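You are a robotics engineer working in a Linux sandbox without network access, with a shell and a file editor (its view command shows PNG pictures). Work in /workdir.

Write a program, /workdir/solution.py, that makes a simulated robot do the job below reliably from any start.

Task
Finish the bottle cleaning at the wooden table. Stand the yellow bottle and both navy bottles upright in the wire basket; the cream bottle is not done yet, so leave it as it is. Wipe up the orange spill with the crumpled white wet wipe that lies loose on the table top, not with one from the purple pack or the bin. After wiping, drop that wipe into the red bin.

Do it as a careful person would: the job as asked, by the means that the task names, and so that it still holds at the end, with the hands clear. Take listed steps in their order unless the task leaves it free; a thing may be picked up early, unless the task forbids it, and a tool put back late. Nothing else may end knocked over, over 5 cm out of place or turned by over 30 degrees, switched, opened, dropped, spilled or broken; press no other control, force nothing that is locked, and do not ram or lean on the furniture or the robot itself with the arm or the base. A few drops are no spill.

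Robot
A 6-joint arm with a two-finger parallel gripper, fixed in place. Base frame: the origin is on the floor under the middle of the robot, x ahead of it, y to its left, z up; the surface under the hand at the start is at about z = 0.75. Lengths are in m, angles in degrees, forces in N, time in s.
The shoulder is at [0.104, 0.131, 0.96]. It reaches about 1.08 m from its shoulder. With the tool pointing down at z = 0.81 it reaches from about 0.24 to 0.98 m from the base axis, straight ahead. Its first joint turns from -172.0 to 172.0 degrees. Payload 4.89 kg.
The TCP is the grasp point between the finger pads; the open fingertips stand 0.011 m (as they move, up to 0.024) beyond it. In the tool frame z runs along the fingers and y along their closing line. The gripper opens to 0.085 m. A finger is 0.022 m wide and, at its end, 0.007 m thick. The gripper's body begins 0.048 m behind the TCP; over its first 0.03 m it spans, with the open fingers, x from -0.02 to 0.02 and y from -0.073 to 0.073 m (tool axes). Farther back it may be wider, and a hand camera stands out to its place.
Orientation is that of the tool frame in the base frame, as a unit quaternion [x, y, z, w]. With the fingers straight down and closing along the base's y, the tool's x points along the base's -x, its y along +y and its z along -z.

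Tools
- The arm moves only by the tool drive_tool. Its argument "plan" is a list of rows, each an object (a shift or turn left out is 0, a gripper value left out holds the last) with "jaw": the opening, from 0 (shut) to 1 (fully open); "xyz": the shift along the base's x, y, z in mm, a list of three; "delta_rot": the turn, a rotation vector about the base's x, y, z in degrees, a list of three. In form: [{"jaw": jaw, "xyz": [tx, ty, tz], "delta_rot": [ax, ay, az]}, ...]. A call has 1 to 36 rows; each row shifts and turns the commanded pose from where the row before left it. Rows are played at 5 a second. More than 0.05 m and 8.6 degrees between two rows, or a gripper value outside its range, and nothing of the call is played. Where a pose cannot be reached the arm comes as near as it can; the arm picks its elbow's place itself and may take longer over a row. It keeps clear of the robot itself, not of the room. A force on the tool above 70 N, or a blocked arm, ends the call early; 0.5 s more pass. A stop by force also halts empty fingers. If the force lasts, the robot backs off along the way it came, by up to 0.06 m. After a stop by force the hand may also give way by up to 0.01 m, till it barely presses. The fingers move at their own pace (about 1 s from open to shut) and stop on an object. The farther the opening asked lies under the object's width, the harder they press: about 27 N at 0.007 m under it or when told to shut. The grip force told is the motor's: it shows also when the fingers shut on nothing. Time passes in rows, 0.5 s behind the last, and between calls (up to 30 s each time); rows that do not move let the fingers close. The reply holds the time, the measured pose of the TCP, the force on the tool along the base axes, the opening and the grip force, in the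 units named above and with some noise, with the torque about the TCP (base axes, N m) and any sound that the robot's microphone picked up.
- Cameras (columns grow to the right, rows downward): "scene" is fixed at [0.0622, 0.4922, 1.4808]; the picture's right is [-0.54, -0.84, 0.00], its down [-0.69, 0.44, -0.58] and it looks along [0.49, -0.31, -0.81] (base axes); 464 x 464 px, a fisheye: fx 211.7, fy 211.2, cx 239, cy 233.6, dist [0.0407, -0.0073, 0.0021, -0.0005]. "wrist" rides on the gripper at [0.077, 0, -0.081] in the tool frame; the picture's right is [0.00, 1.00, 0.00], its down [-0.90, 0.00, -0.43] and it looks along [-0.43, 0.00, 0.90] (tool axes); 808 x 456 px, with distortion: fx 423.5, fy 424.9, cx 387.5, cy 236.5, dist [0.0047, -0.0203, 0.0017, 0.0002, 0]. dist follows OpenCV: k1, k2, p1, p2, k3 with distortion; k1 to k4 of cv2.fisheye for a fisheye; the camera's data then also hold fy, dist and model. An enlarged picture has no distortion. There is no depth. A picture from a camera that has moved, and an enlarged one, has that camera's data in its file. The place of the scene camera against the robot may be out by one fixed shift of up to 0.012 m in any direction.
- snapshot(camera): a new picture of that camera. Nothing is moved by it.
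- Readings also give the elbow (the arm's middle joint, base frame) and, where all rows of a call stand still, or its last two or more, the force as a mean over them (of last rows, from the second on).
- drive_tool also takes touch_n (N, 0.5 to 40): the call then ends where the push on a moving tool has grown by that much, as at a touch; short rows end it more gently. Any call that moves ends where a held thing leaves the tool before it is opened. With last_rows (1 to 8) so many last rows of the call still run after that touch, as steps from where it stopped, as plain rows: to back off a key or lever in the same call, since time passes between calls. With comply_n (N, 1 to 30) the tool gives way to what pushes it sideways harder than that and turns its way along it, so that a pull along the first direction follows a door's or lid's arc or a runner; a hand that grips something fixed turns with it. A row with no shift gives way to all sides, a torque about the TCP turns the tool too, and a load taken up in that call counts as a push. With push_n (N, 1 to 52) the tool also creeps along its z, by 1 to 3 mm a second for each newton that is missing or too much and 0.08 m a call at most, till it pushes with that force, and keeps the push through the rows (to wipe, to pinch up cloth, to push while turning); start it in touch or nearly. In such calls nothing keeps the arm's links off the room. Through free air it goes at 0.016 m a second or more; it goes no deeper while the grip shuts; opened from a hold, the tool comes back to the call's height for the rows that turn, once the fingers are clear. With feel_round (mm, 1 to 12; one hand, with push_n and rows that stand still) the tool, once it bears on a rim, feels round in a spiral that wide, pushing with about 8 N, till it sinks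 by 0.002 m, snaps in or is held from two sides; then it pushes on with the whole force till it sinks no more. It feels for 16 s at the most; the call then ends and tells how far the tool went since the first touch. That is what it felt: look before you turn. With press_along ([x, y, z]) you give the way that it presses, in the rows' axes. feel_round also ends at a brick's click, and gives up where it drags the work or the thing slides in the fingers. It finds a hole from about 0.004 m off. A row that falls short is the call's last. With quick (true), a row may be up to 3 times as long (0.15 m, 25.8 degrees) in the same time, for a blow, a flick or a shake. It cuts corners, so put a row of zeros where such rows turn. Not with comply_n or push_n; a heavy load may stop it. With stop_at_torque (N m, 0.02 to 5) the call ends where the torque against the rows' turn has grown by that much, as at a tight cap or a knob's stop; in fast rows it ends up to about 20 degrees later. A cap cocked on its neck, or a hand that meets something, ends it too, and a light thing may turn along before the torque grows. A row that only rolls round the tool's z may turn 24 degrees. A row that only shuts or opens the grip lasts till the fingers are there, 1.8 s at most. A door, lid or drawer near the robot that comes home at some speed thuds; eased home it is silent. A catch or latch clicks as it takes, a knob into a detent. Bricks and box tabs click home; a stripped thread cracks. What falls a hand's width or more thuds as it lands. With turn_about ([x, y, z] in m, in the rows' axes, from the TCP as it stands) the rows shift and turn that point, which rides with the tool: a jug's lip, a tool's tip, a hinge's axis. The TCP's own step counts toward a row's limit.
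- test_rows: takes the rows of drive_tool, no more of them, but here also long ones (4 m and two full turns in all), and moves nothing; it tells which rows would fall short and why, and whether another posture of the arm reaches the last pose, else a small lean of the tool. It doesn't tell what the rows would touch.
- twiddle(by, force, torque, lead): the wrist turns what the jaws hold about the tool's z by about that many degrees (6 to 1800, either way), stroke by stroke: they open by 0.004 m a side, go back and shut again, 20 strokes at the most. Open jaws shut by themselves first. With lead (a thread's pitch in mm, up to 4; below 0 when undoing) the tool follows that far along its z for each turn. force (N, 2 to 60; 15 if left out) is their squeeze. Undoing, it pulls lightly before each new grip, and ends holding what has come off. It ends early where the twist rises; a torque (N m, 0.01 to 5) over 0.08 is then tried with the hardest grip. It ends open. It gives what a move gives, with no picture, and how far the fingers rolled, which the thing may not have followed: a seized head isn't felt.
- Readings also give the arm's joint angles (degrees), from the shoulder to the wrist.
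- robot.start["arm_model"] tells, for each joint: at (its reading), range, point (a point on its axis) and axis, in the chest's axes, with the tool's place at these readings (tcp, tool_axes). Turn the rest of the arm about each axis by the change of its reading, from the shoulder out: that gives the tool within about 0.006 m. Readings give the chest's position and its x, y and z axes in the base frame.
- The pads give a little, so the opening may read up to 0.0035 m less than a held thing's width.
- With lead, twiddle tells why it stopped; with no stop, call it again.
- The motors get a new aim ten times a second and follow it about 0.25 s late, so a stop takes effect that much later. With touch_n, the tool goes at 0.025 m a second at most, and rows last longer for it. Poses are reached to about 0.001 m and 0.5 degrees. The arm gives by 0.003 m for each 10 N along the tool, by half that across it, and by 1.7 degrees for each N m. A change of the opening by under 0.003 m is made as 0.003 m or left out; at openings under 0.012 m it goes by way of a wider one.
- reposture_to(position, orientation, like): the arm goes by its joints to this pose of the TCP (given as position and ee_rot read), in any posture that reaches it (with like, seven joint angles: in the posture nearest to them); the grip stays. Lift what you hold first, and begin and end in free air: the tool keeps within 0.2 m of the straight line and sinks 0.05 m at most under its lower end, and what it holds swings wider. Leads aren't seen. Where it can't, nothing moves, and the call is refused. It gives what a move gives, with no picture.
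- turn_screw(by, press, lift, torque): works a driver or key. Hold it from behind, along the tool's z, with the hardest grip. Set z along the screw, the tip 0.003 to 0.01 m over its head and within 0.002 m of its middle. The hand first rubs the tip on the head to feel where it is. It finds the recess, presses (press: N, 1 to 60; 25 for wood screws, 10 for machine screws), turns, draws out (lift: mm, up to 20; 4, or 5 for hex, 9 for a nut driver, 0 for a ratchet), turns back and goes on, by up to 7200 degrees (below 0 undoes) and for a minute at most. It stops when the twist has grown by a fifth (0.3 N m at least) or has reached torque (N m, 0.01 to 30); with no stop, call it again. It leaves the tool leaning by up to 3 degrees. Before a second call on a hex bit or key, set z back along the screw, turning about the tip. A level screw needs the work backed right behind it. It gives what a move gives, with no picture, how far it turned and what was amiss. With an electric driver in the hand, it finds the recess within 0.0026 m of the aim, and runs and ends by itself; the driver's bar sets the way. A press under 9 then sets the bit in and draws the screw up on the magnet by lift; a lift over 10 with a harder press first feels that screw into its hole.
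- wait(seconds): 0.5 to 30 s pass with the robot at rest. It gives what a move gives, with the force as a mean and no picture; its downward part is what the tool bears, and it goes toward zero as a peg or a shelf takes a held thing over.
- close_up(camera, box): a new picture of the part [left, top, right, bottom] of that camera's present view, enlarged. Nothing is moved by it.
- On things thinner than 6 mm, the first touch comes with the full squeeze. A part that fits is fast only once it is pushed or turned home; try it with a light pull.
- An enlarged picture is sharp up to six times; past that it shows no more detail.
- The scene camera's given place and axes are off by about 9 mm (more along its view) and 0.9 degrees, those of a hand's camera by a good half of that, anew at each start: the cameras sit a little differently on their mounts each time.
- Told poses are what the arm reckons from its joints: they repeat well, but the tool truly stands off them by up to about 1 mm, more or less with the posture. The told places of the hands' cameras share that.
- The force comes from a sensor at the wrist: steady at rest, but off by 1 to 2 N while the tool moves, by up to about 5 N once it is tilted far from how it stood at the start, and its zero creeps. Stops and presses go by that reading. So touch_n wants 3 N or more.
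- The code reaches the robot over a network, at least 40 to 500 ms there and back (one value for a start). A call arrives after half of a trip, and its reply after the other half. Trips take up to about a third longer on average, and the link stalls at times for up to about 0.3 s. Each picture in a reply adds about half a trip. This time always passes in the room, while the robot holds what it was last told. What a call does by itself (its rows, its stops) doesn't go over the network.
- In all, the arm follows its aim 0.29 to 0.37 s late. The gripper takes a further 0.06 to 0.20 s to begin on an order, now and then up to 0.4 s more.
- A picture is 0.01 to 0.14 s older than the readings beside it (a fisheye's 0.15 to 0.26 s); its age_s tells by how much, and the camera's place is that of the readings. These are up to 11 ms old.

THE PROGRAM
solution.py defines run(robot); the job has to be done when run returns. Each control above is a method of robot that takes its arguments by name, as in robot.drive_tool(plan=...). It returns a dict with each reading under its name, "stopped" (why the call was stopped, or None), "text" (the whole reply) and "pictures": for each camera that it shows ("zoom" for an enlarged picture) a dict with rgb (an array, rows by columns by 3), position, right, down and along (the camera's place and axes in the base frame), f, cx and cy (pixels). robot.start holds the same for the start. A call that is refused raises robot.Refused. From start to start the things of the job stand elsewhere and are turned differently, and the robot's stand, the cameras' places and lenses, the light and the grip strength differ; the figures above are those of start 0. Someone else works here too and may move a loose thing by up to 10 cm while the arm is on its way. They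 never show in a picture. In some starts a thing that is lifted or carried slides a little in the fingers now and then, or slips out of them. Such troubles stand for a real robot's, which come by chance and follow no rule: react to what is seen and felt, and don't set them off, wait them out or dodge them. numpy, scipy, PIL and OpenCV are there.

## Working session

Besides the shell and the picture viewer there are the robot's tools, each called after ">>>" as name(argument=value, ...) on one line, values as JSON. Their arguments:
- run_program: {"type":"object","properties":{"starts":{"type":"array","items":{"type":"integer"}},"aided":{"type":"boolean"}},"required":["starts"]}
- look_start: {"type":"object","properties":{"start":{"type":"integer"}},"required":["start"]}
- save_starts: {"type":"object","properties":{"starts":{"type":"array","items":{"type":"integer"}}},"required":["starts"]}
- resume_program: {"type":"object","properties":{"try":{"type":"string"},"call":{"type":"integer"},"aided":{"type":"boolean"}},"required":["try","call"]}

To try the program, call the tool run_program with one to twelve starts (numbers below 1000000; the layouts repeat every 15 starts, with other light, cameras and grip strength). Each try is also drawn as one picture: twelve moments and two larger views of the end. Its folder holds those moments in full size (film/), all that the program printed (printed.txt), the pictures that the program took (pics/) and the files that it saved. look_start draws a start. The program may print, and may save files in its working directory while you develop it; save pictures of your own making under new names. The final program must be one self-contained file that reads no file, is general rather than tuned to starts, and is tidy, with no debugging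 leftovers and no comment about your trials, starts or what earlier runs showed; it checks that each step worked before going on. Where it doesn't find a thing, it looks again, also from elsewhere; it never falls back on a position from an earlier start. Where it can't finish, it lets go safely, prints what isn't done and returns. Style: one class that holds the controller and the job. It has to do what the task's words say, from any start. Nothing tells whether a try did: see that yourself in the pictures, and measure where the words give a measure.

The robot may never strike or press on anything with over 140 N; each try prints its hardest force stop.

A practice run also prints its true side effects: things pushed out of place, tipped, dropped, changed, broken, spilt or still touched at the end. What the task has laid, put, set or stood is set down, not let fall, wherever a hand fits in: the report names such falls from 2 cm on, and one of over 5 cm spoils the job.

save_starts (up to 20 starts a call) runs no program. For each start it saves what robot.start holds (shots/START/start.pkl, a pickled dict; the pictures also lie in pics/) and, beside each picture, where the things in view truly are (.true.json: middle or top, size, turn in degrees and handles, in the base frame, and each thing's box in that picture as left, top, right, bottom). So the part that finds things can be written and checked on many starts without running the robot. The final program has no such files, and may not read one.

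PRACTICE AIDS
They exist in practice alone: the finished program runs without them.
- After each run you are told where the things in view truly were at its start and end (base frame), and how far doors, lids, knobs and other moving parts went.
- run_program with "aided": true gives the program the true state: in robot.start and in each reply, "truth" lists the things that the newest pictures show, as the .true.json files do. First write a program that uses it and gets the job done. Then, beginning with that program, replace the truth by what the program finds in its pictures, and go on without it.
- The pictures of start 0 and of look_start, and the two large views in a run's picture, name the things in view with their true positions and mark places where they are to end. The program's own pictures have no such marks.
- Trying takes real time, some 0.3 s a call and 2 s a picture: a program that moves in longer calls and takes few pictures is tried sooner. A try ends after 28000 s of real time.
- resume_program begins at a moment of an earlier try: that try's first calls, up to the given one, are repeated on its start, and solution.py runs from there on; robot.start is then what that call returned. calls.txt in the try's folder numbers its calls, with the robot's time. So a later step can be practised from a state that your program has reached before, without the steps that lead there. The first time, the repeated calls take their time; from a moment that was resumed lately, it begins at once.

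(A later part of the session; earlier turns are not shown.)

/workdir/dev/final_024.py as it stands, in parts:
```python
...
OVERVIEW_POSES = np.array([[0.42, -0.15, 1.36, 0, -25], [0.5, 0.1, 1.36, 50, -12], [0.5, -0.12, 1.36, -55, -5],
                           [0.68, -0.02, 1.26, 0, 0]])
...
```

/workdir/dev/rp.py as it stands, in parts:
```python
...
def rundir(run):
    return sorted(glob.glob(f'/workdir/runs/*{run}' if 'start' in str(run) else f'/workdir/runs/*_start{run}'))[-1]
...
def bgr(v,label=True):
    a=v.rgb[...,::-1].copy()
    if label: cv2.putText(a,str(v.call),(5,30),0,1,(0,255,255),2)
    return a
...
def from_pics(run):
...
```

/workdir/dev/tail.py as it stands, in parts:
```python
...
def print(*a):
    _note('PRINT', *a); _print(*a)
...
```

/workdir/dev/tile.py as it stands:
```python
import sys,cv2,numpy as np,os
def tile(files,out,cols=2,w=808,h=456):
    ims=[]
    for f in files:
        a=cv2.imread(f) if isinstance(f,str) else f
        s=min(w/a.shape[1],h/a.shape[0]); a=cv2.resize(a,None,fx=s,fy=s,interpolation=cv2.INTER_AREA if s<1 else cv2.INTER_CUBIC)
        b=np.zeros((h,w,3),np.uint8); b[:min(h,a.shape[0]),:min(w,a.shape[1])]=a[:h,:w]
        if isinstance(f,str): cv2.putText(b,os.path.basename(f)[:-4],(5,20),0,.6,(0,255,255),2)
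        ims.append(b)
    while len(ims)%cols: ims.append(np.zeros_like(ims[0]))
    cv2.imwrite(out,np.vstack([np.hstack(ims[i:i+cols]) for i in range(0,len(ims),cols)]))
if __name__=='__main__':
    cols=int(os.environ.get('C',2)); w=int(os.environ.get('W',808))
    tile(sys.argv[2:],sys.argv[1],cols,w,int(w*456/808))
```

View /workdir/dev/a.png

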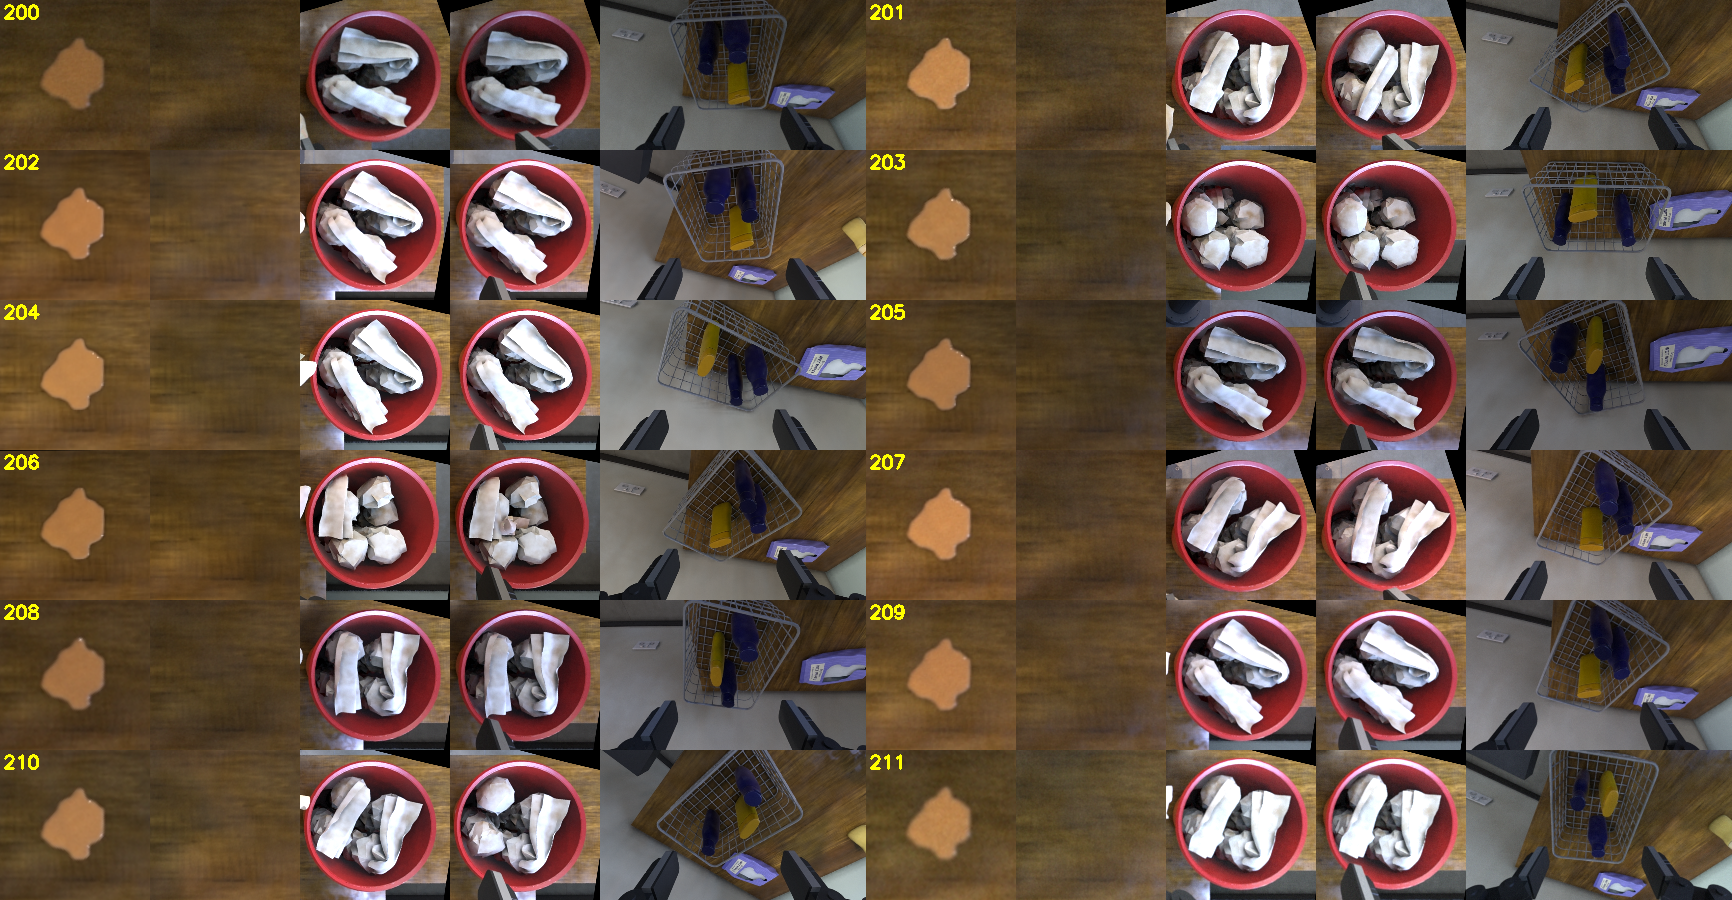

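```bash
cd /workdir; for r in runs/024_*; do echo -n "$r $(ls $r/pics/*wrist.png | tail -3 | head -1 | xargs basename) ; "; grep snapshot $r/calls.txt | tail -3 | head -1; done; cat > solution.py <<'E'
def run(robot):
    truth = robot.snapshot(camera="wrist")["truth"]
    print("CHECK", [(t["name"], t["centre"]) for t in truth if t["name"] in ("wet wipe", "stained wipe", "red bin")])
E
```

```text
runs/024_start200 155_wrist.png ; 125 286.9 s snapshot
runs/024_start201 158_wrist.png ; 128 290.3 s snapshot
runs/024_start202 160_wrist.png ; 128 315.4 s snapshot
runs/024_start203 155_wrist.png ; 125 301.1 s snapshot
runs/024_start204 193_wrist.png ; 159 351.3 s snapshot
runs/024_start205 161_wrist.png ; 130 316.1 s snapshot
runs/024_start206 160_wrist.png ; 129 317.6 s snapshot
runs/024_start207 158_wrist.png ; 126 295.7 s snapshot
runs/024_start208 188_wrist.png ; 156 399.8 s snapshot
runs/024_start209 162_wrist.png ; 130 363.0 s snapshot
runs/024_start210 182_wrist.png ; 149 350.1 s snapshot
runs/024_start211 196_wrist.png ; 162 361.7 s snapshot
```

>>> resume_program(try="024_start210", call=149, aided=true)

```text
start 210: the program ran to its end; ended at 351 s after 1 calls; force stops 0; side effects: none; picture: runs/025_start210/film.png
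truly, at the start (base frame, m): yellow bottle middle [1.016, 0.233, 0.827], turned 52.0 degrees; basket top [0.388, -0.102, 0.755], turned -95.0 degrees; navy bottle middle [0.925, -0.002, 0.834], turned -139.0 degrees; navy bottle middle [0.992, -0.188, 0.834], turned -61.0 degrees; wet wipe middle [0.679, -0.036, 0.759], its own corners [[0.69, -0.017, 0.756], [0.725, 0.006, 0.753], [0.63, -0.083, 0.772], [0.638, -0.095, 0.75]], 27% lying open; red bin middle [0.399, 0.3, 0.871], turned 169.0 degrees; stained wipe middle [0.389, 0.26, 0.981], its own corners [[0.373, 0.27, 0.976], [0.324, 0.297, 0.98], [0.439, 0.205, 0.992], [0.454, 0.239, 0.96]], 30% lying open; dried wipe wad middle [0.419, 0.242, 0.951], turned -69.0 degrees; dried wipe wad middle [0.344, 0.28, 0.952], turned 152.0 degrees; stained wipe middle [0.419, 0.34, 0.981], its own corners [[0.433, 0.33, 0.974], [0.484, 0.308, 0.977], [0.361, 0.392, 0.988], [0.347, 0.349, 0.972]], 31% lying open; dried wipe wad middle [0.412, 0.242, 0.908], turned -147.0 degrees
truly, at the end (base frame, m): yellow bottle middle [0.433, -0.076, 0.832], turned 104.0 degrees; navy bottle middle [0.372, -0.018, 0.839], turned -169.0 degrees; navy bottle middle [0.402, -0.188, 0.839], turned -15.0 degrees; red bin middle [0.399, 0.3, 0.871], turned 169.0 degrees; dried wipe wad middle [0.43, 0.251, 0.949], turned -72.0 degrees; dried wipe wad middle [0.343, 0.271, 0.951], turned 154.0 degrees; stained wipe middle [0.416, 0.34, 0.981], its own corners [[0.432, 0.33, 0.974], [0.483, 0.31, 0.978], [0.354, 0.387, 0.989], [0.344, 0.346, 0.967]], 31% lying open; dried wipe wad middle [0.414, 0.246, 0.909], turned -147.0 degrees; navy bottle lid middle [0.372, -0.018, 0.927], turned to -0.0 degrees (shut 0.0, open 150.0); dried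 wipe wad middle [0.457, 0.321, 0.951], turned 82.0 degrees; dried wipe wad middle [0.344, 0.281, 0.907], turned -23.0 degrees; dried wipe wad middle [0.377, 0.357, 0.951], turned 170.0 degrees; dried wipe wad middle [0.456, 0.315, 0.907], turned -108.0 degrees; dried wipe wad middle [0.401, 0.246, 0.864], turned -107.0 degrees; yellow bottle lid middle [0.433, -0.076, 0.912], turned to -0.0 degrees (shut 0.0, open 150.0); dried wipe wad middle [0.39, 0.357, 0.908], turned -154.0 degrees
truly, parts that move: navy bottle lid turns from 0 (shut) to 150 (open) degrees: -0 at the start, -0 to -0 on the way, -0 at the end; cream bottle lid turns from 0 (shut) to 150 (open) degrees: -0 at the start, -0 to -0 on the way, -0 at the end; navy bottle lid turns from 0 (shut) to 150 (open) degrees: -0 at the start, -0 to -0 on the way, -0 at the end; navy bottle lid turns from 0 (shut) to 150 (open) degrees: -0 at the start, -0 to -0 on the way, -0 at the end; yellow bottle lid turns from 0 (shut) to 150 (open) degrees: -0 at the start, -0 to -0 on the way, -0 at the end; navy bottle lid turns from 0 (shut) to 150 (open) degrees: -0 at the start, -0 to -0 on the way, -0 at the end; navy bottle lid turns from 0 (shut) to 150 (open) degrees: 0 at the start, 0 to 0 on the way, 0 at the end; navy bottle lid turns from 0 (shut) to 150 (open) degrees: -0 at the start, -0 to -0 on the way, -0 at the end
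CHECK [('wet wipe', [0.395, 0.304, 0.764]), ('red bin', [0.399, 0.3, 0.871]), ('stained wipe', [0.416, 0.34, 0.981])]
```

>>> resume_program(try="024_start211", call=162, aided=true)

```text
start 211: the program ran to its end; ended at 362 s after 1 calls; force stops 0; side effects: none; picture: runs/026_start211/film.png
truly, at the start (base frame, m): yellow bottle middle [0.626, 0.002, 0.827], turned 98.0 degrees; basket top [0.37, -0.177, 0.755], turned 111.0 degrees; navy bottle middle [0.744, -0.189, 0.834], turned 84.0 degrees; navy bottle middle [0.94, -0.322, 0.834], turned 9.0 degrees; wet wipe middle [0.678, -0.286, 0.759], its own corners [[0.69, -0.267, 0.756], [0.725, -0.245, 0.753], [0.63, -0.333, 0.772], [0.638, -0.345, 0.75]], 27% lying open; red bin middle [0.443, 0.193, 0.871], turned 171.0 degrees; stained wipe middle [0.435, 0.153, 0.981], its own corners [[0.418, 0.161, 0.976], [0.369, 0.186, 0.98], [0.488, 0.1, 0.992], [0.501, 0.135, 0.96]], 31% lying open; dried wipe wad middle [0.466, 0.136, 0.951], turned -66.0 degrees; dried wipe wad middle [0.389, 0.17, 0.952], turned 155.0 degrees; stained wipe middle [0.458, 0.234, 0.981], its own corners [[0.475, 0.225, 0.973], [0.527, 0.208, 0.978], [0.395, 0.278, 0.99], [0.386, 0.237, 0.967]], 31% lying open; dried wipe wad middle [0.499, 0.217, 0.951], turned 84.0 degrees; dried wipe wad middle [0.459, 0.135, 0.907], turned -144.0 degrees; dried wipe wad middle [0.42, 0.247, 0.951], turned 173.0 degrees; yellow bottle lid middle [0.626, 0.002, 0.907], turned to -0.0 degrees (shut 0.0, open 150.0); dried wipe wad middle [0.39, 0.178, 0.908], turned -24.0 degrees; dried wipe wad middle [0.499, 0.211, 0.907], turned -106.0 degrees
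truly, at the end (base frame, m): yellow bottle middle [0.372, -0.117, 0.832], turned 105.0 degrees; basket top [0.37, -0.177, 0.755], turned 111.0 degrees; navy bottle middle [0.42, -0.248, 0.839], turned 29.0 degrees; navy bottle middle [0.308, -0.143, 0.839], turned -71.0 degrees; wet wipe middle [0.44, 0.196, 0.766], its own corners [[0.42, 0.211, 0.754], [0.431, 0.192, 0.786], [0.47, 0.165, 0.794], [0.459, 0.165, 0.777]], 10% lying open; red bin middle [0.443, 0.193, 0.871], turned 171.0 degrees; stained wipe middle [0.433, 0.15, 0.981], its own corners [[0.417, 0.157, 0.975], [0.365, 0.178, 0.979], [0.49, 0.1, 0.991], [0.502, 0.137, 0.96]], 30% lying open; dried wipe wad middle [0.466, 0.137, 0.951], turned -65.0 degrees; dried wipe wad middle [0.387, 0.165, 0.951], turned 157.0 degrees; stained wipe middle [0.458, 0.234, 0.981], its own corners [[0.474, 0.225, 0.973], [0.526, 0.208, 0.978], [0.394, 0.278, 0.99], [0.386, 0.237, 0.967]], 31% lying open; dried wipe wad middle [0.459, 0.135, 0.908], turned -143.0 degrees; dried wipe wad middle [0.499, 0.218, 0.951], turned 85.0 degrees; yellow bottle lid middle [0.372, -0.117, 0.912], turned to -0.0 degrees (shut 0.0, open 150.0); dried wipe wad middle [0.388, 0.174, 0.907], turned -22.0 degrees; dried wipe wad middle [0.419, 0.248, 0.951], turned 173.0 degrees; navy bottle lid middle [0.308, -0.144, 0.927], turned to -0.0 degrees (shut 0.0, open 150.0)
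truly, parts that move: yellow bottle lid turns from 0 (shut) to 150 (open) degrees: -0 at the start, -0 to -0 on the way, -0 at the end; navy bottle lid turns from 0 (shut) to 150 (open) degrees: -0 at the start, -0 to -0 on the way, -0 at the end; cream bottle lid turns from 0 (shut) to 150 (open) degrees: -0 at the start, -0 to -0 on the way, -0 at the end
CHECK [('wet wipe', [0.44, 0.196, 0.766]), ('red bin', [0.443, 0.193, 0.871]), ('stained wipe', [0.433, 0.15, 0.981]), ('stained wipe', [0.458, 0.234, 0.981])]
```

>>> resume_program(try="024_start204", call=159, aided=true)

```text
start 204: the program ran to its end; ended at 352 s after 1 calls; force stops 0; side effects: none; picture: runs/027_start204/film.png
truly, at the start (base frame, m): yellow bottle middle [0.824, 0.027, 0.827], turned -101.0 degrees; basket top [0.435, -0.563, 0.755], turned -13.0 degrees; navy bottle middle [0.873, -0.277, 0.834], turned 47.0 degrees; navy bottle middle [1.036, -0.309, 0.834], turned 25.0 degrees; wet wipe middle [0.778, -0.286, 0.759], its own corners [[0.79, -0.267, 0.756], [0.825, -0.245, 0.753], [0.73, -0.333, 0.772], [0.738, -0.345, 0.75]], 27% lying open; red bin middle [0.548, 0.195, 0.871], turned -128.0 degrees
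truly, at the end (base frame, m): yellow bottle middle [0.381, -0.531, 0.832], turned -102.0 degrees; basket top [0.435, -0.563, 0.755], turned -13.0 degrees; navy bottle middle [0.52, -0.562, 0.839], turned 63.0 degrees; navy bottle middle [0.477, -0.62, 0.839], turned -48.0 degrees; red bin middle [0.548, 0.195, 0.871], turned -128.0 degrees; stained wipe middle [0.581, 0.165, 0.981], its own corners [[0.567, 0.155, 0.975], [0.524, 0.119, 0.979], [0.652, 0.191, 0.991], [0.625, 0.219, 0.959]], 30% lying open; dried wipe wad middle [0.547, 0.132, 0.951], turned -143.0 degrees; stained wipe middle [0.518, 0.227, 0.981], its own corners [[0.534, 0.238, 0.974], [0.575, 0.275, 0.978], [0.449, 0.193, 0.989], [0.481, 0.166, 0.967]], 31% lying open; dried wipe wad middle [0.608, 0.187, 0.951], turned -4.0 degrees; dried wipe wad middle [0.538, 0.138, 0.907], turned 38.0 degrees; dried wipe wad middle [0.487, 0.201, 0.951], turned -126.0 degrees; dried wipe wad middle [0.606, 0.18, 0.908], turned -83.0 degrees; dried wipe wad middle [0.553, 0.256, 0.951], turned 145.0 degrees; dried wipe wad middle [0.493, 0.213, 0.908], turned -91.0 degrees; dried wipe wad middle [0.529, 0.146, 0.864], turned -77.0 degrees; dried wipe wad middle [0.599, 0.174, 0.864], turned -42.0 degrees
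truly, parts that move: yellow bottle lid turns from 0 (shut) to 150 (open) degrees: -0 at the start, -0 to 0.1 on the way, -0 at the end; navy bottle lid turns from 0 (shut) to 150 (open) degrees: -0 at the start, -0 to -0 on the way, -0 at the end; navy bottle lid turns from 0 (shut) to 150 (open) degrees: -0 at the start, -0 to -0 on the way, -0 at the end; cream bottle lid turns from 0 (shut) to 150 (open) degrees: -0 at the start, -0 to -0 on the way, -0 at the end; navy bottle lid turns from 0 (shut) to 150 (open) degrees: -0 at the start, -0 to -0 on the way, -0 at the end; navy bottle lid turns from 0 (shut) to 150 (open) degrees: -0 at the start, -0 to -0 on the way, -0 at the end; navy bottle lid turns from 0 (shut) to 150 (open) degrees: -0 at the start, -0 to -0 on the way, -0 at the end; navy bottle lid turns from 0 (shut) to 150 (open) degrees: -0 at the start, -0 to -0 on the way, -0 at the end
CHECK [('wet wipe', [0.547, 0.193, 0.765]), ('red bin', [0.548, 0.195, 0.871]), ('stained wipe', [0.581, 0.165, 0.981]), ('stained wipe', [0.518, 0.227, 0.981])]
```

>>> resume_program(try="024_start209", call=130, aided=true)

```text
start 209: the program ran to its end; ended at 364 s after 1 calls; force stops 0; side effects: none; picture: runs/028_start209/film.png
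truly, at the start (base frame, m): yellow bottle middle [1.02, 0.067, 0.827], turned -151.0 degrees; basket top [0.391, -0.351, 0.755], turned -103.0 degrees; navy bottle middle [1.006, -0.22, 0.834], turned -12.0 degrees; navy bottle middle [0.935, -0.4, 0.834], turned 112.0 degrees; wet wipe middle [0.728, -0.286, 0.759], its own corners [[0.74, -0.267, 0.756], [0.775, -0.245, 0.753], [0.68, -0.333, 0.772], [0.688, -0.345, 0.75]], 27% lying open; red bin middle [0.532, 0.196, 0.871], turned -115.0 degrees; wire basket middle [0.391, -0.351, 0.825], turned -103.0 degrees
truly, at the end (base frame, m): yellow bottle middle [0.396, -0.409, 0.832], turned -149.0 degrees; basket top [0.391, -0.351, 0.755], turned -103.0 degrees; navy bottle middle [0.442, -0.305, 0.839], turned 59.0 degrees; navy bottle middle [0.386, -0.263, 0.839], turned 145.0 degrees; wet wipe middle [0.537, 0.199, 0.768], its own corners [[0.557, 0.18, 0.797], [0.519, 0.189, 0.805], [0.503, 0.19, 0.764], [0.562, 0.214, 0.754]], 10% lying open; red bin middle [0.532, 0.196, 0.871], turned -115.0 degrees; stained wipe middle [0.571, 0.177, 0.98], its own corners [[0.56, 0.162, 0.974], [0.525, 0.12, 0.98], [0.634, 0.22, 0.991], [0.602, 0.239, 0.958]], 30% lying open; dried wipe wad middle [0.543, 0.134, 0.951], turned -131.0 degrees; stained wipe middle [0.497, 0.221, 0.981], its own corners [[0.51, 0.235, 0.974], [0.541, 0.28, 0.978], [0.437, 0.172, 0.99], [0.474, 0.152, 0.967]], 31% lying open; dried wipe wad middle [0.471, 0.188, 0.951], turned -112.0 degrees; dried wipe wad middle [0.534, 0.138, 0.907], turned 50.0 degrees; dried wipe wad middle [0.593, 0.204, 0.951], turned 6.0 degrees; dried wipe wad middle [0.525, 0.257, 0.951], turned 158.0 degrees; dried wipe wad middle [0.592, 0.196, 0.907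], turned -72.0 degrees; dried wipe wad middle [0.474, 0.201, 0.908], turned -77.0 degrees; dried wipe wad middle [0.524, 0.144, 0.864], turned -64.0 degrees
truly, parts that move: cream bottle lid turns from 0 (shut) to 150 (open) degrees: -0 at the start, -0 to -0 on the way, -0 at the end; navy bottle lid turns from 0 (shut) to 150 (open) degrees: -0 at the start, -0 to -0 on the way, -0 at the end; navy bottle lid turns from 0 (shut) to 150 (open) degrees: -0 at the start, -0 to -0 on the way, -0 at the end; navy bottle lid turns from 0 (shut) to 150 (open) degrees: -0 at the start, -0 to -0 on the way, -0 at the end; navy bottle lid turns from 0 (shut) to 150 (open) degrees: -0 at the start, -0 to -0 on the way, -0 at the end; navy bottle lid turns from 0 (shut) to 150 (open) degrees: -0 at the start, -0 to -0 on the way, -0 at the end; navy bottle lid turns from 0 (shut) to 150 (open) degrees: -0 at the start, -0 to -0 on the way, -0 at the end; navy bottle lid turns from 0 (shut) to 150 (open) degrees: -0 at the start, -0 to -0 on the way, -0 at the end
CHECK [('wet wipe', [0.537, 0.199, 0.768]), ('red bin', [0.532, 0.196, 0.871]), ('stained wipe', [0.571, 0.177, 0.98]), ('stained wipe', [0.497, 0.221, 0.981])]
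```

>>> resume_program(try="024_start208", call=156, aided=true)

```text
start 208: the program ran to its end; ended at 400 s after 1 calls; force stops 0; side effects: none; picture: runs/029_start208/film.png
truly, at the start (base frame, m): yellow bottle middle [1.011, -0.093, 0.827], turned -69.0 degrees; basket top [0.325, -0.487, 0.755], turned -103.0 degrees; navy bottle middle [0.896, -0.218, 0.834], turned -6.0 degrees; navy bottle middle [0.871, -0.465, 0.834], turned 142.0 degrees; wet wipe middle [0.678, -0.336, 0.759], its own corners [[0.69, -0.317, 0.756], [0.725, -0.295, 0.753], [0.63, -0.383, 0.772], [0.638, -0.395, 0.75]], 27% lying open; red bin middle [0.433, 0.078, 0.871], turned 8.0 degrees; stained wipe middle [0.43, 0.034, 0.981], its own corners [[0.412, 0.038, 0.973], [0.357, 0.04, 0.978], [0.504, 0.01, 0.99], [0.5, 0.052, 0.968]], 30% lying open; stained wipe middle [0.43, 0.119, 0.981], its own corners [[0.448, 0.115, 0.976], [0.502, 0.106, 0.98], [0.363, 0.155, 0.992], [0.36, 0.117, 0.96]], 30% lying open; dried wipe wad middle [0.471, 0.032, 0.951], turned 10.0 degrees; dried wipe wad middle [0.386, 0.039, 0.951], turned -79.0 degrees; dried wipe wad middle [0.479, 0.115, 0.952], turned -8.0 degrees; dried wipe wad middle [0.395, 0.125, 0.951], turned 131.0 degrees; dried wipe wad middle [0.459, 0.028, 0.908], turned 45.0 degrees; dried wipe wad middle [0.384, 0.045, 0.907], turned 91.0 degrees; dried wipe wad middle [0.48, 0.107, 0.908], turned 173.0 degrees; dried wipe wad middle [0.401, 0.128, 0.907], turned 52.0 degrees
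truly, at the end (base frame, m): yellow bottle middle [0.295, -0.484, 0.832], turned -91.0 degrees; navy bottle middle [0.362, -0.411, 0.839], turned -9.0 degrees; navy bottle middle [0.324, -0.575, 0.839], turned 139.0 degrees; red bin middle [0.433, 0.078, 0.871], turned 8.0 degrees; stained wipe middle [0.434, 0.034, 0.981], its own corners [[0.415, 0.038, 0.973], [0.36, 0.038, 0.978], [0.508, 0.011, 0.989], [0.503, 0.053, 0.966]], 30% lying open; dried wipe wad middle [0.474, 0.032, 0.951], turned 11.0 degrees; dried wipe wad middle [0.388, 0.037, 0.951], turned -76.0 degrees; stained wipe middle [0.431, 0.121, 0.981], its own corners [[0.449, 0.118, 0.975], [0.504, 0.11, 0.979], [0.363, 0.154, 0.992], [0.362, 0.116, 0.96]], 32% lying open; dried wipe wad middle [0.461, 0.028, 0.908], turned 46.0 degrees; dried wipe wad middle [0.386, 0.044, 0.907], turned 94.0 degrees; dried wipe wad middle [0.48, 0.119, 0.951], turned -7.0 degrees; dried wipe wad middle [0.396, 0.126, 0.951], turned 133.0 degrees; dried wipe wad middle [0.453, 0.027, 0.864], turned -156.0 degrees; dried wipe wad middle [0.481, 0.11, 0.908], turned 174.0 degrees; dried wipe wad middle [0.402, 0.129, 0.908], turned 54.0 degrees; dried wipe wad middle [0.383, 0.056, 0.864], turned -45.0 degrees
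truly, parts that move: cream bottle lid turns from 0 (shut) to 150 (open) degrees: -0 at the start, -0 to -0 on the way, -0 at the end; navy bottle lid turns from 0 (shut) to 150 (open) degrees: -0 at the start, -0 to -0 on the way, -0 at the end; navy bottle lid turns from 0 (shut) to 150 (open) degrees: -0 at the start, -0 to -0 on the way, -0 at the end; navy bottle lid turns from 0 (shut) to 150 (open) degrees: -0 at the start, -0 to -0 on the way, -0 at the end; yellow bottle lid turns from 0 (shut) to 150 (open) degrees: -0 at the start, -0 to -0 on the way, 0 at the end; navy bottle lid turns from 0 (shut) to 150 (open) degrees: -0 at the start, -0 to -0 on the way, -0 at the end; navy bottle lid turns from 0 (shut) to 150 (open) degrees: -0 at the start, -0 to -0 on the way, -0 at the end; navy bottle lid turns from 0 (shut) to 150 (open) degrees: -0 at the start, -0 to -0 on the way, -0 at the end
CHECK [('wet wipe', [0.426, 0.08, 0.766]), ('red bin', [0.433, 0.078, 0.871]), ('stained wipe', [0.434, 0.034, 0.981]), ('stained wipe', [0.431, 0.121, 0.981])]
```

>>> resume_program(try="024_start207", call=126, aided=true)

```text
start 207: the program ran to its end; ended at 296 s after 1 calls; force stops 0; side effects: none; picture: runs/030_start207/film.png
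truly, at the start (base frame, m): yellow bottle middle [0.901, 0.147, 0.827], turned -175.0 degrees; basket top [0.453, -0.426, 0.755], turned -106.0 degrees; navy bottle middle [0.83, -0.132, 0.834], turned 154.0 degrees; navy bottle middle [0.933, -0.225, 0.834], turned -84.0 degrees; wet wipe middle [0.728, -0.286, 0.759], its own corners [[0.74, -0.267, 0.756], [0.775, -0.245, 0.753], [0.68, -0.333, 0.772], [0.688, -0.345, 0.75]], 27% lying open; red bin middle [0.443, 0.127, 0.871], turned -24.0 degrees; stained wipe middle [0.418, 0.092, 0.981], its own corners [[0.404, 0.105, 0.974], [0.358, 0.135, 0.978], [0.468, 0.033, 0.99], [0.487, 0.071, 0.967]], 31% lying open; stained wipe middle [0.462, 0.163, 0.981], its own corners [[0.475, 0.151, 0.976], [0.516, 0.114, 0.98], [0.425, 0.229, 0.992], [0.402, 0.198, 0.96]], 31% lying open; dried wipe wad middle [0.451, 0.068, 0.951], turned -22.0 degrees; dried wipe wad middle [0.501, 0.134, 0.952], turned -40.0 degrees; dried wipe wad middle [0.382, 0.119, 0.951], turned -111.0 degrees; dried wipe wad middle [0.436, 0.187, 0.951], turned 99.0 degrees; dried wipe wad middle [0.439, 0.071, 0.908], turned 13.0 degrees; dried wipe wad middle [0.498, 0.127, 0.908], turned 141.0 degrees; dried wipe wad middle [0.384, 0.125, 0.907], turned 59.0 degrees; dried wipe wad middle [0.443, 0.187, 0.907], turned 20.0 degrees
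truly, at the end (base frame, m): yellow bottle middle [0.461, -0.486, 0.832], turned -166.0 degrees; navy bottle middle [0.456, -0.339, 0.839], turned 155.0 degrees; navy bottle middle [0.512, -0.384, 0.839], turned -122.0 degrees; red bin middle [0.443, 0.127, 0.871], turned -24.0 degrees; stained wipe middle [0.435, 0.094, 0.978], its own corners [[0.41, 0.1, 0.974], [0.36, 0.114, 0.983], [0.504, 0.059, 0.99], [0.508, 0.094, 0.961]], 30% lying open; dried wipe wad middle [0.473, 0.076, 0.948], turned -19.0 degrees; stained wipe middle [0.461, 0.165, 0.981], its own corners [[0.475, 0.153, 0.975], [0.518, 0.118, 0.979], [0.422, 0.229, 0.992], [0.4, 0.197, 0.959]], 29% lying open; dried wipe wad middle [0.505, 0.138, 0.951], turned -40.0 degrees; dried wipe wad middle [0.385, 0.11, 0.951], turned -109.0 degrees; dried wipe wad middle [0.454, 0.075, 0.907], turned 15.0 degrees; dried wipe wad middle [0.502, 0.13, 0.907], turned 142.0 degrees; dried wipe wad middle [0.435, 0.188, 0.951], turned 99.0 degrees; dried wipe wad middle [0.386, 0.119, 0.907], turned 61.0 degrees; dried wipe wad middle [0.437, 0.076, 0.866], turned 173.0 degrees; dried wipe wad middle [0.496, 0.12, 0.864], turned 27.0 degrees; dried wipe wad middle [0.442, 0.187, 0.907], turned 20.0 degrees
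truly, parts that move: navy bottle lid turns from 0 (shut) to 150 (open) degrees: -0 at the start, -0 to -0 on the way, 0 at the end; cream bottle lid turns from 0 (shut) to 150 (open) degrees: -0 at the start, -0 to -0 on the way, -0 at the end; yellow bottle lid turns from 0 (shut) to 150 (open) degrees: -0 at the start, -0 to 0.1 on the way, -0 at the end; navy bottle lid turns from 0 (shut) to 150 (open) degrees: -0 at the start, -0 to -0 on the way, -0 at the end; navy bottle lid turns from 0 (shut) to 150 (open) degrees: -0 at the start, -0 to -0 on the way, -0 at the end; navy bottle lid turns from 0 (shut) to 150 (open) degrees: 0 at the start, 0 to 0 on the way, 0 at the end; navy bottle lid turns from 0 (shut) to 150 (open) degrees: 0 at the start, 0 to 0 on the way, 0 at the end; navy bottle lid turns from 0 (shut) to 150 (open) degrees: 0 at the start, 0 to 0 on the way, 0 at the end
CHECK [('wet wipe', [0.443, 0.129, 0.769]), ('red bin', [0.443, 0.127, 0.871]), ('stained wipe', [0.435, 0.094, 0.978]), ('stained wipe', [0.461, 0.165, 0.981])]
```

>>> resume_program(try="024_start205", call=130, aided=true)

```text
start 205: the program ran to its end; ended at 316 s after 1 calls; force stops 0; side effects: none; picture: runs/031_start205/film.png
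truly, at the start (base frame, m): yellow bottle middle [0.957, 0.052, 0.827], turned 51.0 degrees; basket top [0.462, -0.572, 0.755], turned -69.0 degrees; navy bottle middle [0.932, -0.317, 0.834], turned -79.0 degrees; navy bottle middle [0.899, -0.427, 0.834], turned 130.0 degrees; wet wipe middle [0.728, -0.336, 0.759], its own corners [[0.74, -0.317, 0.756], [0.775, -0.295, 0.753], [0.68, -0.383, 0.772], [0.688, -0.395, 0.75]], 27% lying open; red bin middle [0.38, -0.052, 0.871], turned -101.0 degrees; stained wipe middle [0.42, -0.062, 0.981], its own corners [[0.41, -0.078, 0.976], [0.383, -0.126, 0.98], [0.475, -0.012, 0.992], [0.441, 0.003, 0.96]], 30% lying open; dried wipe wad middle [0.4, -0.107, 0.952], turned -118.0 degrees; dried wipe wad middle [0.438, -0.032, 0.951], turned 21.0 degrees; dried wipe wad middle [0.392, -0.106, 0.908], turned 64.0 degrees; stained wipe middle [0.34, -0.035, 0.981], its own corners [[0.35, -0.018, 0.974], [0.37, 0.033, 0.978], [0.293, -0.097, 0.99], [0.334, -0.107, 0.968]], 31% lying open; dried wipe wad middle [0.324, -0.072, 0.951], turned -100.0 degrees; dried wipe wad middle [0.438, -0.039, 0.907], turned -57.0 degrees; dried wipe wad middle [0.359, 0.006, 0.951], turned 171.0 degrees; dried wipe wad middle [0.435, -0.047, 0.864], turned -17.0 degrees; dried wipe wad middle [0.365, 0.005, 0.907], turned -19.0 degrees
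truly, at the end (base frame, m): yellow bottle middle [0.464, -0.513, 0.832], turned 73.0 degrees; basket top [0.462, -0.572, 0.755], turned -69.0 degrees; navy bottle middle [0.471, -0.66, 0.839], turned -174.0 degrees; navy bottle middle [0.393, -0.514, 0.84], turned -29.0 degrees; wet wipe middle [0.378, -0.053, 0.763], its own corners [[0.352, -0.058, 0.756], [0.377, -0.063, 0.765], [0.37, -0.051, 0.8], [0.408, -0.03, 0.789]], 8% lying open; red bin middle [0.38, -0.052, 0.871], turned -101.0 degrees; stained wipe middle [0.421, -0.064, 0.981], its own corners [[0.414, -0.08, 0.975], [0.389, -0.131, 0.979], [0.475, -0.01, 0.991], [0.437, 0.004, 0.96]], 30% lying open; dried wipe wad middle [0.404, -0.11, 0.951], turned -117.0 degrees; stained wipe middle [0.338, -0.038, 0.98], its own corners [[0.347, -0.021, 0.973], [0.365, 0.031, 0.978], [0.294, -0.102, 0.989], [0.334, -0.11, 0.966]], 30% lying open; dried wipe wad middle [0.323, -0.076, 0.951], turned -98.0 degrees; dried wipe wad middle [0.395, -0.108, 0.908], turned 65.0 degrees; dried wipe wad middle [0.437, -0.032, 0.951], turned 26.0 degrees; dried wipe wad middle [0.356, 0.004, 0.951], turned 173.0 degrees; dried wipe wad middle [0.438, -0.039, 0.908], turned -53.0 degrees; dried wipe wad middle [0.384, -0.105, 0.864], turned -50.0 degrees; dried wipe wad middle [0.363, 0.004, 0.907], turned -17.0 degrees
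truly, parts that move: navy bottle lid turns from 0 (shut) to 150 (open) degrees: -0 at the start, -0 to -0 on the way, -0 at the end; navy bottle lid turns from 0 (shut) to 150 (open) degrees: -0 at the start, -0 to -0 on the way, -0 at the end; cream bottle lid turns from 0 (shut) to 150 (open) degrees: -0 at the start, -0 to -0 on the way, -0 at the end; navy bottle lid turns from 0 (shut) to 150 (open) degrees: -0 at the start, -0 to -0 on the way, 0 at the end; navy bottle lid turns from 0 (shut) to 150 (open) degrees: -0 at the start, -0 to -0 on the way, -0 at the end; navy bottle lid turns from 0 (shut) to 150 (open) degrees: -0 at the start, -0 to -0 on the way, -0 at the end; navy bottle lid turns from 0 (shut) to 150 (open) degrees: -0 at the start, -0 to -0 on the way, -0 at the end; navy bottle lid turns from 0 (shut) to 150 (open) degrees: 0.1 at the start, 0.1 to 0.1 on the way, 0.1 at the end
CHECK [('wet wipe', [0.378, -0.053, 0.763]), ('red bin', [0.38, -0.052, 0.871]), ('stained wipe', [0.421, -0.064, 0.981]), ('stained wipe', [0.338, -0.038, 0.98])]
```

>>> resume_program(try="024_start202", call=128, aided=true)

```text
start 202: the program ran to its end; ended at 316 s after 1 calls; force stops 0; side effects: none; picture: runs/032_start202/film.png
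truly, at the start (base frame, m): yellow bottle middle [0.663, 0.038, 0.827], turned 61.0 degrees; basket top [0.403, -0.15, 0.755], turned 127.0 degrees; navy bottle middle [0.943, -0.2, 0.834], turned -70.0 degrees; navy bottle middle [0.982, -0.283, 0.834], turned -22.0 degrees; wet wipe middle [0.728, -0.286, 0.759], its own corners [[0.74, -0.267, 0.756], [0.775, -0.245, 0.753], [0.68, -0.333, 0.772], [0.688, -0.345, 0.75]], 27% lying open; red bin middle [0.42, 0.215, 0.871], turned -115.0 degrees; stained wipe middle [0.456, 0.196, 0.981], its own corners [[0.444, 0.183, 0.976], [0.406, 0.142, 0.98], [0.522, 0.232, 0.992], [0.492, 0.255, 0.959]], 31% lying open; dried wipe wad middle [0.426, 0.157, 0.952], turned -131.0 degrees; stained wipe middle [0.386, 0.241, 0.981], its own corners [[0.398, 0.255, 0.974], [0.43, 0.3, 0.978], [0.325, 0.192, 0.99], [0.363, 0.173, 0.968]], 31% lying open; dried wipe wad middle [0.361, 0.208, 0.951], turned -113.0 degrees; dried wipe wad middle [0.419, 0.16, 0.908], turned 50.0 degrees; dried wipe wad middle [0.481, 0.221, 0.951], turned 8.0 degrees; dried wipe wad middle [0.413, 0.276, 0.951], turned 157.0 degrees; dried wipe wad middle [0.364, 0.22, 0.908], turned -78.0 degrees
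truly, at the end (base frame, m): yellow bottle middle [0.457, -0.181, 0.832], turned 58.0 degrees; basket top [0.403, -0.15, 0.755], turned 127.0 degrees; navy bottle middle [0.337, -0.095, 0.839], turned 22.0 degrees; navy bottle middle [0.406, -0.078, 0.839], turned 104.0 degrees; wet wipe middle [0.416, 0.216, 0.768], its own corners [[0.388, 0.211, 0.754], [0.417, 0.206, 0.757], [0.412, 0.235, 0.814], [0.454, 0.234, 0.797]], 8% lying open; red bin middle [0.42, 0.215, 0.871], turned -115.0 degrees; stained wipe middle [0.457, 0.195, 0.981], its own corners [[0.445, 0.181, 0.975], [0.409, 0.138, 0.979], [0.522, 0.233, 0.992], [0.491, 0.255, 0.96]], 30% lying open; dried wipe wad middle [0.43, 0.153, 0.951], turned -130.0 degrees; navy bottle lid middle [0.406, -0.078, 0.927], turned to -0.0 degrees (shut 0.0, open 150.0); stained wipe middle [0.384, 0.24, 0.981], its own corners [[0.397, 0.254, 0.974], [0.428, 0.299, 0.978], [0.325, 0.19, 0.989], [0.362, 0.171, 0.967]], 30% lying open; dried wipe wad middle [0.36, 0.207, 0.951], turned -112.0 degrees; dried wipe wad middle [0.422, 0.156, 0.908], turned 51.0 degrees; dried wipe wad middle [0.48, 0.221, 0.951], turned 10.0 degrees; navy bottle lid middle [0.337, -0.095, 0.927], turned to -0.0 degrees (shut 0.0, open 150.0); dried wipe wad middle [0.412, 0.275, 0.951], turned 159.0 degrees; dried wipe wad middle [0.48, 0.214, 0.908], turned -69.0 degrees
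truly, parts that move: yellow bottle lid turns from 0 (shut) to 150 (open) degrees: -0 at the start, -0 to -0 on the way, -0 at the end; cream bottle lid turns from 0 (shut) to 150 (open) degrees: -0 at the start, -0 to -0 on the way, -0 at the end; navy bottle lid turns from 0 (shut) to 150 (open) degrees: -0 at the start, -0 to -0 on the way, -0 at the end; navy bottle lid turns from 0 (shut) to 150 (open) degrees: -0 at the start, -0 to -0 on the way, -0 at the end; navy bottle lid turns from 0 (shut) to 150 (open) degrees: 0 at the start, 0 to 0 on the way, 0 at the end; navy bottle lid turns from 0 (shut) to 150 (open) degrees: 0 at the start, 0 to 0 on the way, 0 at the end; navy bottle lid turns from 0 (shut) to 150 (open) degrees: 0 at the start, 0 to 0 on the way, -0 at the end; navy bottle lid turns from 0 (shut) to 150 (open) degrees: -0 at the start, -0 to -0 on the way, -0 at the end
CHECK [('wet wipe', [0.416, 0.216, 0.768]), ('red bin', [0.42, 0.215, 0.871]), ('stained wipe', [0.457, 0.195, 0.981]), ('stained wipe', [0.384, 0.24, 0.981])]
```

>>> resume_program(try="024_start201", call=128, aided=true)

```text
start 201: the program ran to its end; ended at 290 s after 1 calls; force stops 0; side effects: none; picture: runs/033_start201/film.png
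truly, at the start (base frame, m): yellow bottle middle [0.967, 0.019, 0.827], turned 56.0 degrees; basket top [0.385, -0.346, 0.755], turned 55.0 degrees; navy bottle middle [0.964, -0.197, 0.834], turned -79.0 degrees; wet wipe middle [0.728, -0.286, 0.759], its own corners [[0.74, -0.267, 0.756], [0.775, -0.245, 0.753], [0.68, -0.333, 0.772], [0.688, -0.345, 0.75]], 27% lying open; red bin middle [0.474, 0.153, 0.871], turned 174.0 degrees
truly, at the end (base frame, m): yellow bottle middle [0.334, -0.38, 0.832], turned 57.0 degrees; navy bottle middle [0.413, -0.263, 0.839], turned -60.0 degrees; navy bottle middle [0.439, -0.349, 0.839], turned 29.0 degrees; red bin middle [0.474, 0.153, 0.871], turned 174.0 degrees; dried wipe wad middle [0.511, 0.107, 0.949], turned -61.0 degrees; stained wipe middle [0.485, 0.14, 0.966], its own corners [[0.461, 0.146, 0.945], [0.415, 0.171, 0.962], [0.546, 0.095, 0.99], [0.545, 0.121, 0.942]], 28% lying open; stained wipe middle [0.486, 0.195, 0.981], its own corners [[0.503, 0.186, 0.973], [0.556, 0.171, 0.978], [0.421, 0.237, 0.989], [0.414, 0.195, 0.967]], 31% lying open; dried wipe wad middle [0.529, 0.18, 0.951], turned 87.0 degrees; dried wipe wad middle [0.417, 0.125, 0.951], turned 158.0 degrees; dried wipe wad middle [0.494, 0.1, 0.909], turned -139.0 degrees; dried wipe wad middle [0.529, 0.173, 0.907], turned -102.0 degrees; dried wipe wad middle [0.447, 0.208, 0.951], turned 176.0 degrees; dried wipe wad middle [0.419, 0.134, 0.908], turned -21.0 degrees; dried wipe wad middle [0.481, 0.099, 0.864], turned -100.0 degrees; dried wipe wad middle [0.46, 0.209, 0.908], turned -149.0 degrees; dried wipe wad middle [0.421, 0.144, 0.864], turned -136.0 degrees
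truly, parts that move: cream bottle lid turns from 0 (shut) to 150 (open) degrees: -0 at the start, -0 to -0 on the way, -0 at the end
CHECK [('wet wipe', [0.477, 0.146, 0.767]), ('red bin', [0.474, 0.153, 0.871]), ('stained wipe', [0.485, 0.14, 0.966]), ('stained wipe', [0.486, 0.195, 0.981])]
```

>>> resume_program(try="024_start200", call=125, aided=true)

```text
start 200: the program ran to its end; ended at 287 s after 1 calls; force stops 0; side effects: none; picture: runs/034_start200/film.png
truly, at the start (base frame, m): yellow bottle middle [0.829, 0.042, 0.827], turned -149.0 degrees; basket top [0.398, -0.368, 0.755], turned -72.0 degrees; navy bottle middle [0.94, -0.154, 0.834], turned 51.0 degrees; navy bottle middle [0.912, -0.346, 0.834], turned -32.0 degrees; wet wipe middle [0.728, -0.286, 0.759], its own corners [[0.74, -0.267, 0.756], [0.775, -0.245, 0.753], [0.68, -0.333, 0.772], [0.688, -0.345, 0.75]], 27% lying open; red bin middle [0.529, 0.104, 0.871], turned -93.0 degrees; dried wipe wad middle [0.557, 0.052, 0.952], turned -109.0 degrees; stained wipe middle [0.57, 0.1, 0.981], its own corners [[0.563, 0.083, 0.976], [0.543, 0.031, 0.98], [0.618, 0.158, 0.992], [0.581, 0.168, 0.96]], 31% lying open; dried wipe wad middle [0.475, 0.076, 0.951], turned -92.0 degrees; stained wipe middle [0.486, 0.117, 0.981], its own corners [[0.494, 0.133, 0.973], [0.509, 0.187, 0.977], [0.443, 0.052, 0.989], [0.488, 0.045, 0.972]], 31% lying open; dried wipe wad middle [0.549, 0.052, 0.908], turned 72.0 degrees; dried wipe wad middle [0.474, 0.087, 0.908], turned -57.0 degrees; dried wipe wad middle [0.583, 0.132, 0.951], turned 30.0 degrees; dried wipe wad middle [0.5, 0.158, 0.951], turned 178.0 degrees; dried wipe wad middle [0.585, 0.126, 0.907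], turned -49.0 degrees
truly, at the end (base frame, m): yellow bottle middle [0.444, -0.436, 0.832], turned -139.0 degrees; basket top [0.398, -0.368, 0.755], turned -72.0 degrees; navy bottle middle [0.39, -0.283, 0.839], turned 13.0 degrees; navy bottle middle [0.335, -0.329, 0.839], turned -52.0 degrees; red bin middle [0.529, 0.104, 0.871], turned -93.0 degrees; stained wipe middle [0.573, 0.098, 0.981], its own corners [[0.567, 0.08, 0.974], [0.55, 0.028, 0.979], [0.616, 0.161, 0.991], [0.578, 0.167, 0.96]], 30% lying open; dried wipe wad middle [0.562, 0.05, 0.951], turned -108.0 degrees; stained wipe middle [0.489, 0.114, 0.981], its own corners [[0.497, 0.132, 0.974], [0.508, 0.186, 0.978], [0.451, 0.047, 0.99], [0.493, 0.043, 0.967]], 31% lying open; dried wipe wad middle [0.583, 0.131, 0.951], turned 31.0 degrees; dried wipe wad middle [0.477, 0.075, 0.951], turned -90.0 degrees; dried wipe wad middle [0.552, 0.051, 0.908], turned 73.0 degrees; dried wipe wad middle [0.585, 0.125, 0.908], turned -47.0 degrees; dried wipe wad middle [0.501, 0.157, 0.951], turned -177.0 degrees; dried wipe wad middle [0.475, 0.087, 0.908], turned -55.0 degrees; dried wipe wad middle [0.542, 0.052, 0.864], turned -41.0 degrees; dried wipe wad middle [0.507, 0.158, 0.908], turned -7.0 degrees
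truly, parts that move: yellow bottle lid turns from 0 (shut) to 150 (open) degrees: -0 at the start, -0 to -0 on the way, -0 at the end; navy bottle lid turns from 0 (shut) to 150 (open) degrees: -0 at the start, -0 to -0 on the way, -0 at the end; navy bottle lid turns from 0 (shut) to 150 (open) degrees: -0 at the start, -0 to -0 on the way, -0 at the end; cream bottle lid turns from 0 (shut) to 150 (open) degrees: -0 at the start, -0 to -0 on the way, -0 at the end; navy bottle lid turns from 0 (shut) to 150 (open) degrees: -0 at the start, -0 to -0 on the way, -0 at the end; navy bottle lid turns from 0 (shut) to 150 (open) degrees: -0 at the start, -0 to -0 on the way, -0 at the end; navy bottle lid turns from 0 (shut) to 150 (open) degrees: -0 at the start, -0 to -0 on the way, -0 at the end; navy bottle lid turns from 0 (shut) to 150 (open) degrees: -0 at the start, -0 to -0 on the way, -0 at the end
CHECK [('wet wipe', [0.53, 0.108, 0.771]), ('red bin', [0.529, 0.104, 0.871]), ('stained wipe', [0.573, 0.098, 0.981]), ('stained wipe', [0.489, 0.114, 0.981])]
```

```bash
cd /workdir; cp dev/final_024.py solution.py; md5sum solution.py runs/024_start211/solution.py; cd dev; python3 - <<'E'
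from rp import *
ims=[]
for run,ref in (('024_start204',39),('024_start211',39)):
    V=from_pics(run)
    # index of the second survey's first overview pose
    k=[i for i,v in enumerate(V) if np.linalg.norm(v.pose[:3]-OVERVIEW_POSES[0,:3])<.01]
    print(run,k,len(V));i=k[1]
    ims+=[bgr(V[j]) for j in (i-2,i-1,i+2,i+3)]
V=from_pics('024_start210');ims+=[bgr(V[j]) for j in (-4,-3)]
fs=sorted(glob.glob(rundir('024_start210')+'/film/*.png'));ims+=[cv2.imread(fs[0]),cv2.imread(fs[-1])]
tile(ims,'a.png',4,450,300)
E
```

```text
d58c29e2bfb98e6f4d7bc4389c2aaf3f  solution.py
d58c29e2bfb98e6f4d7bc4389c2aaf3f  runs/024_start211/solution.py
024_start204 [0, 16] 50
024_start211 [0, 10] 51
```

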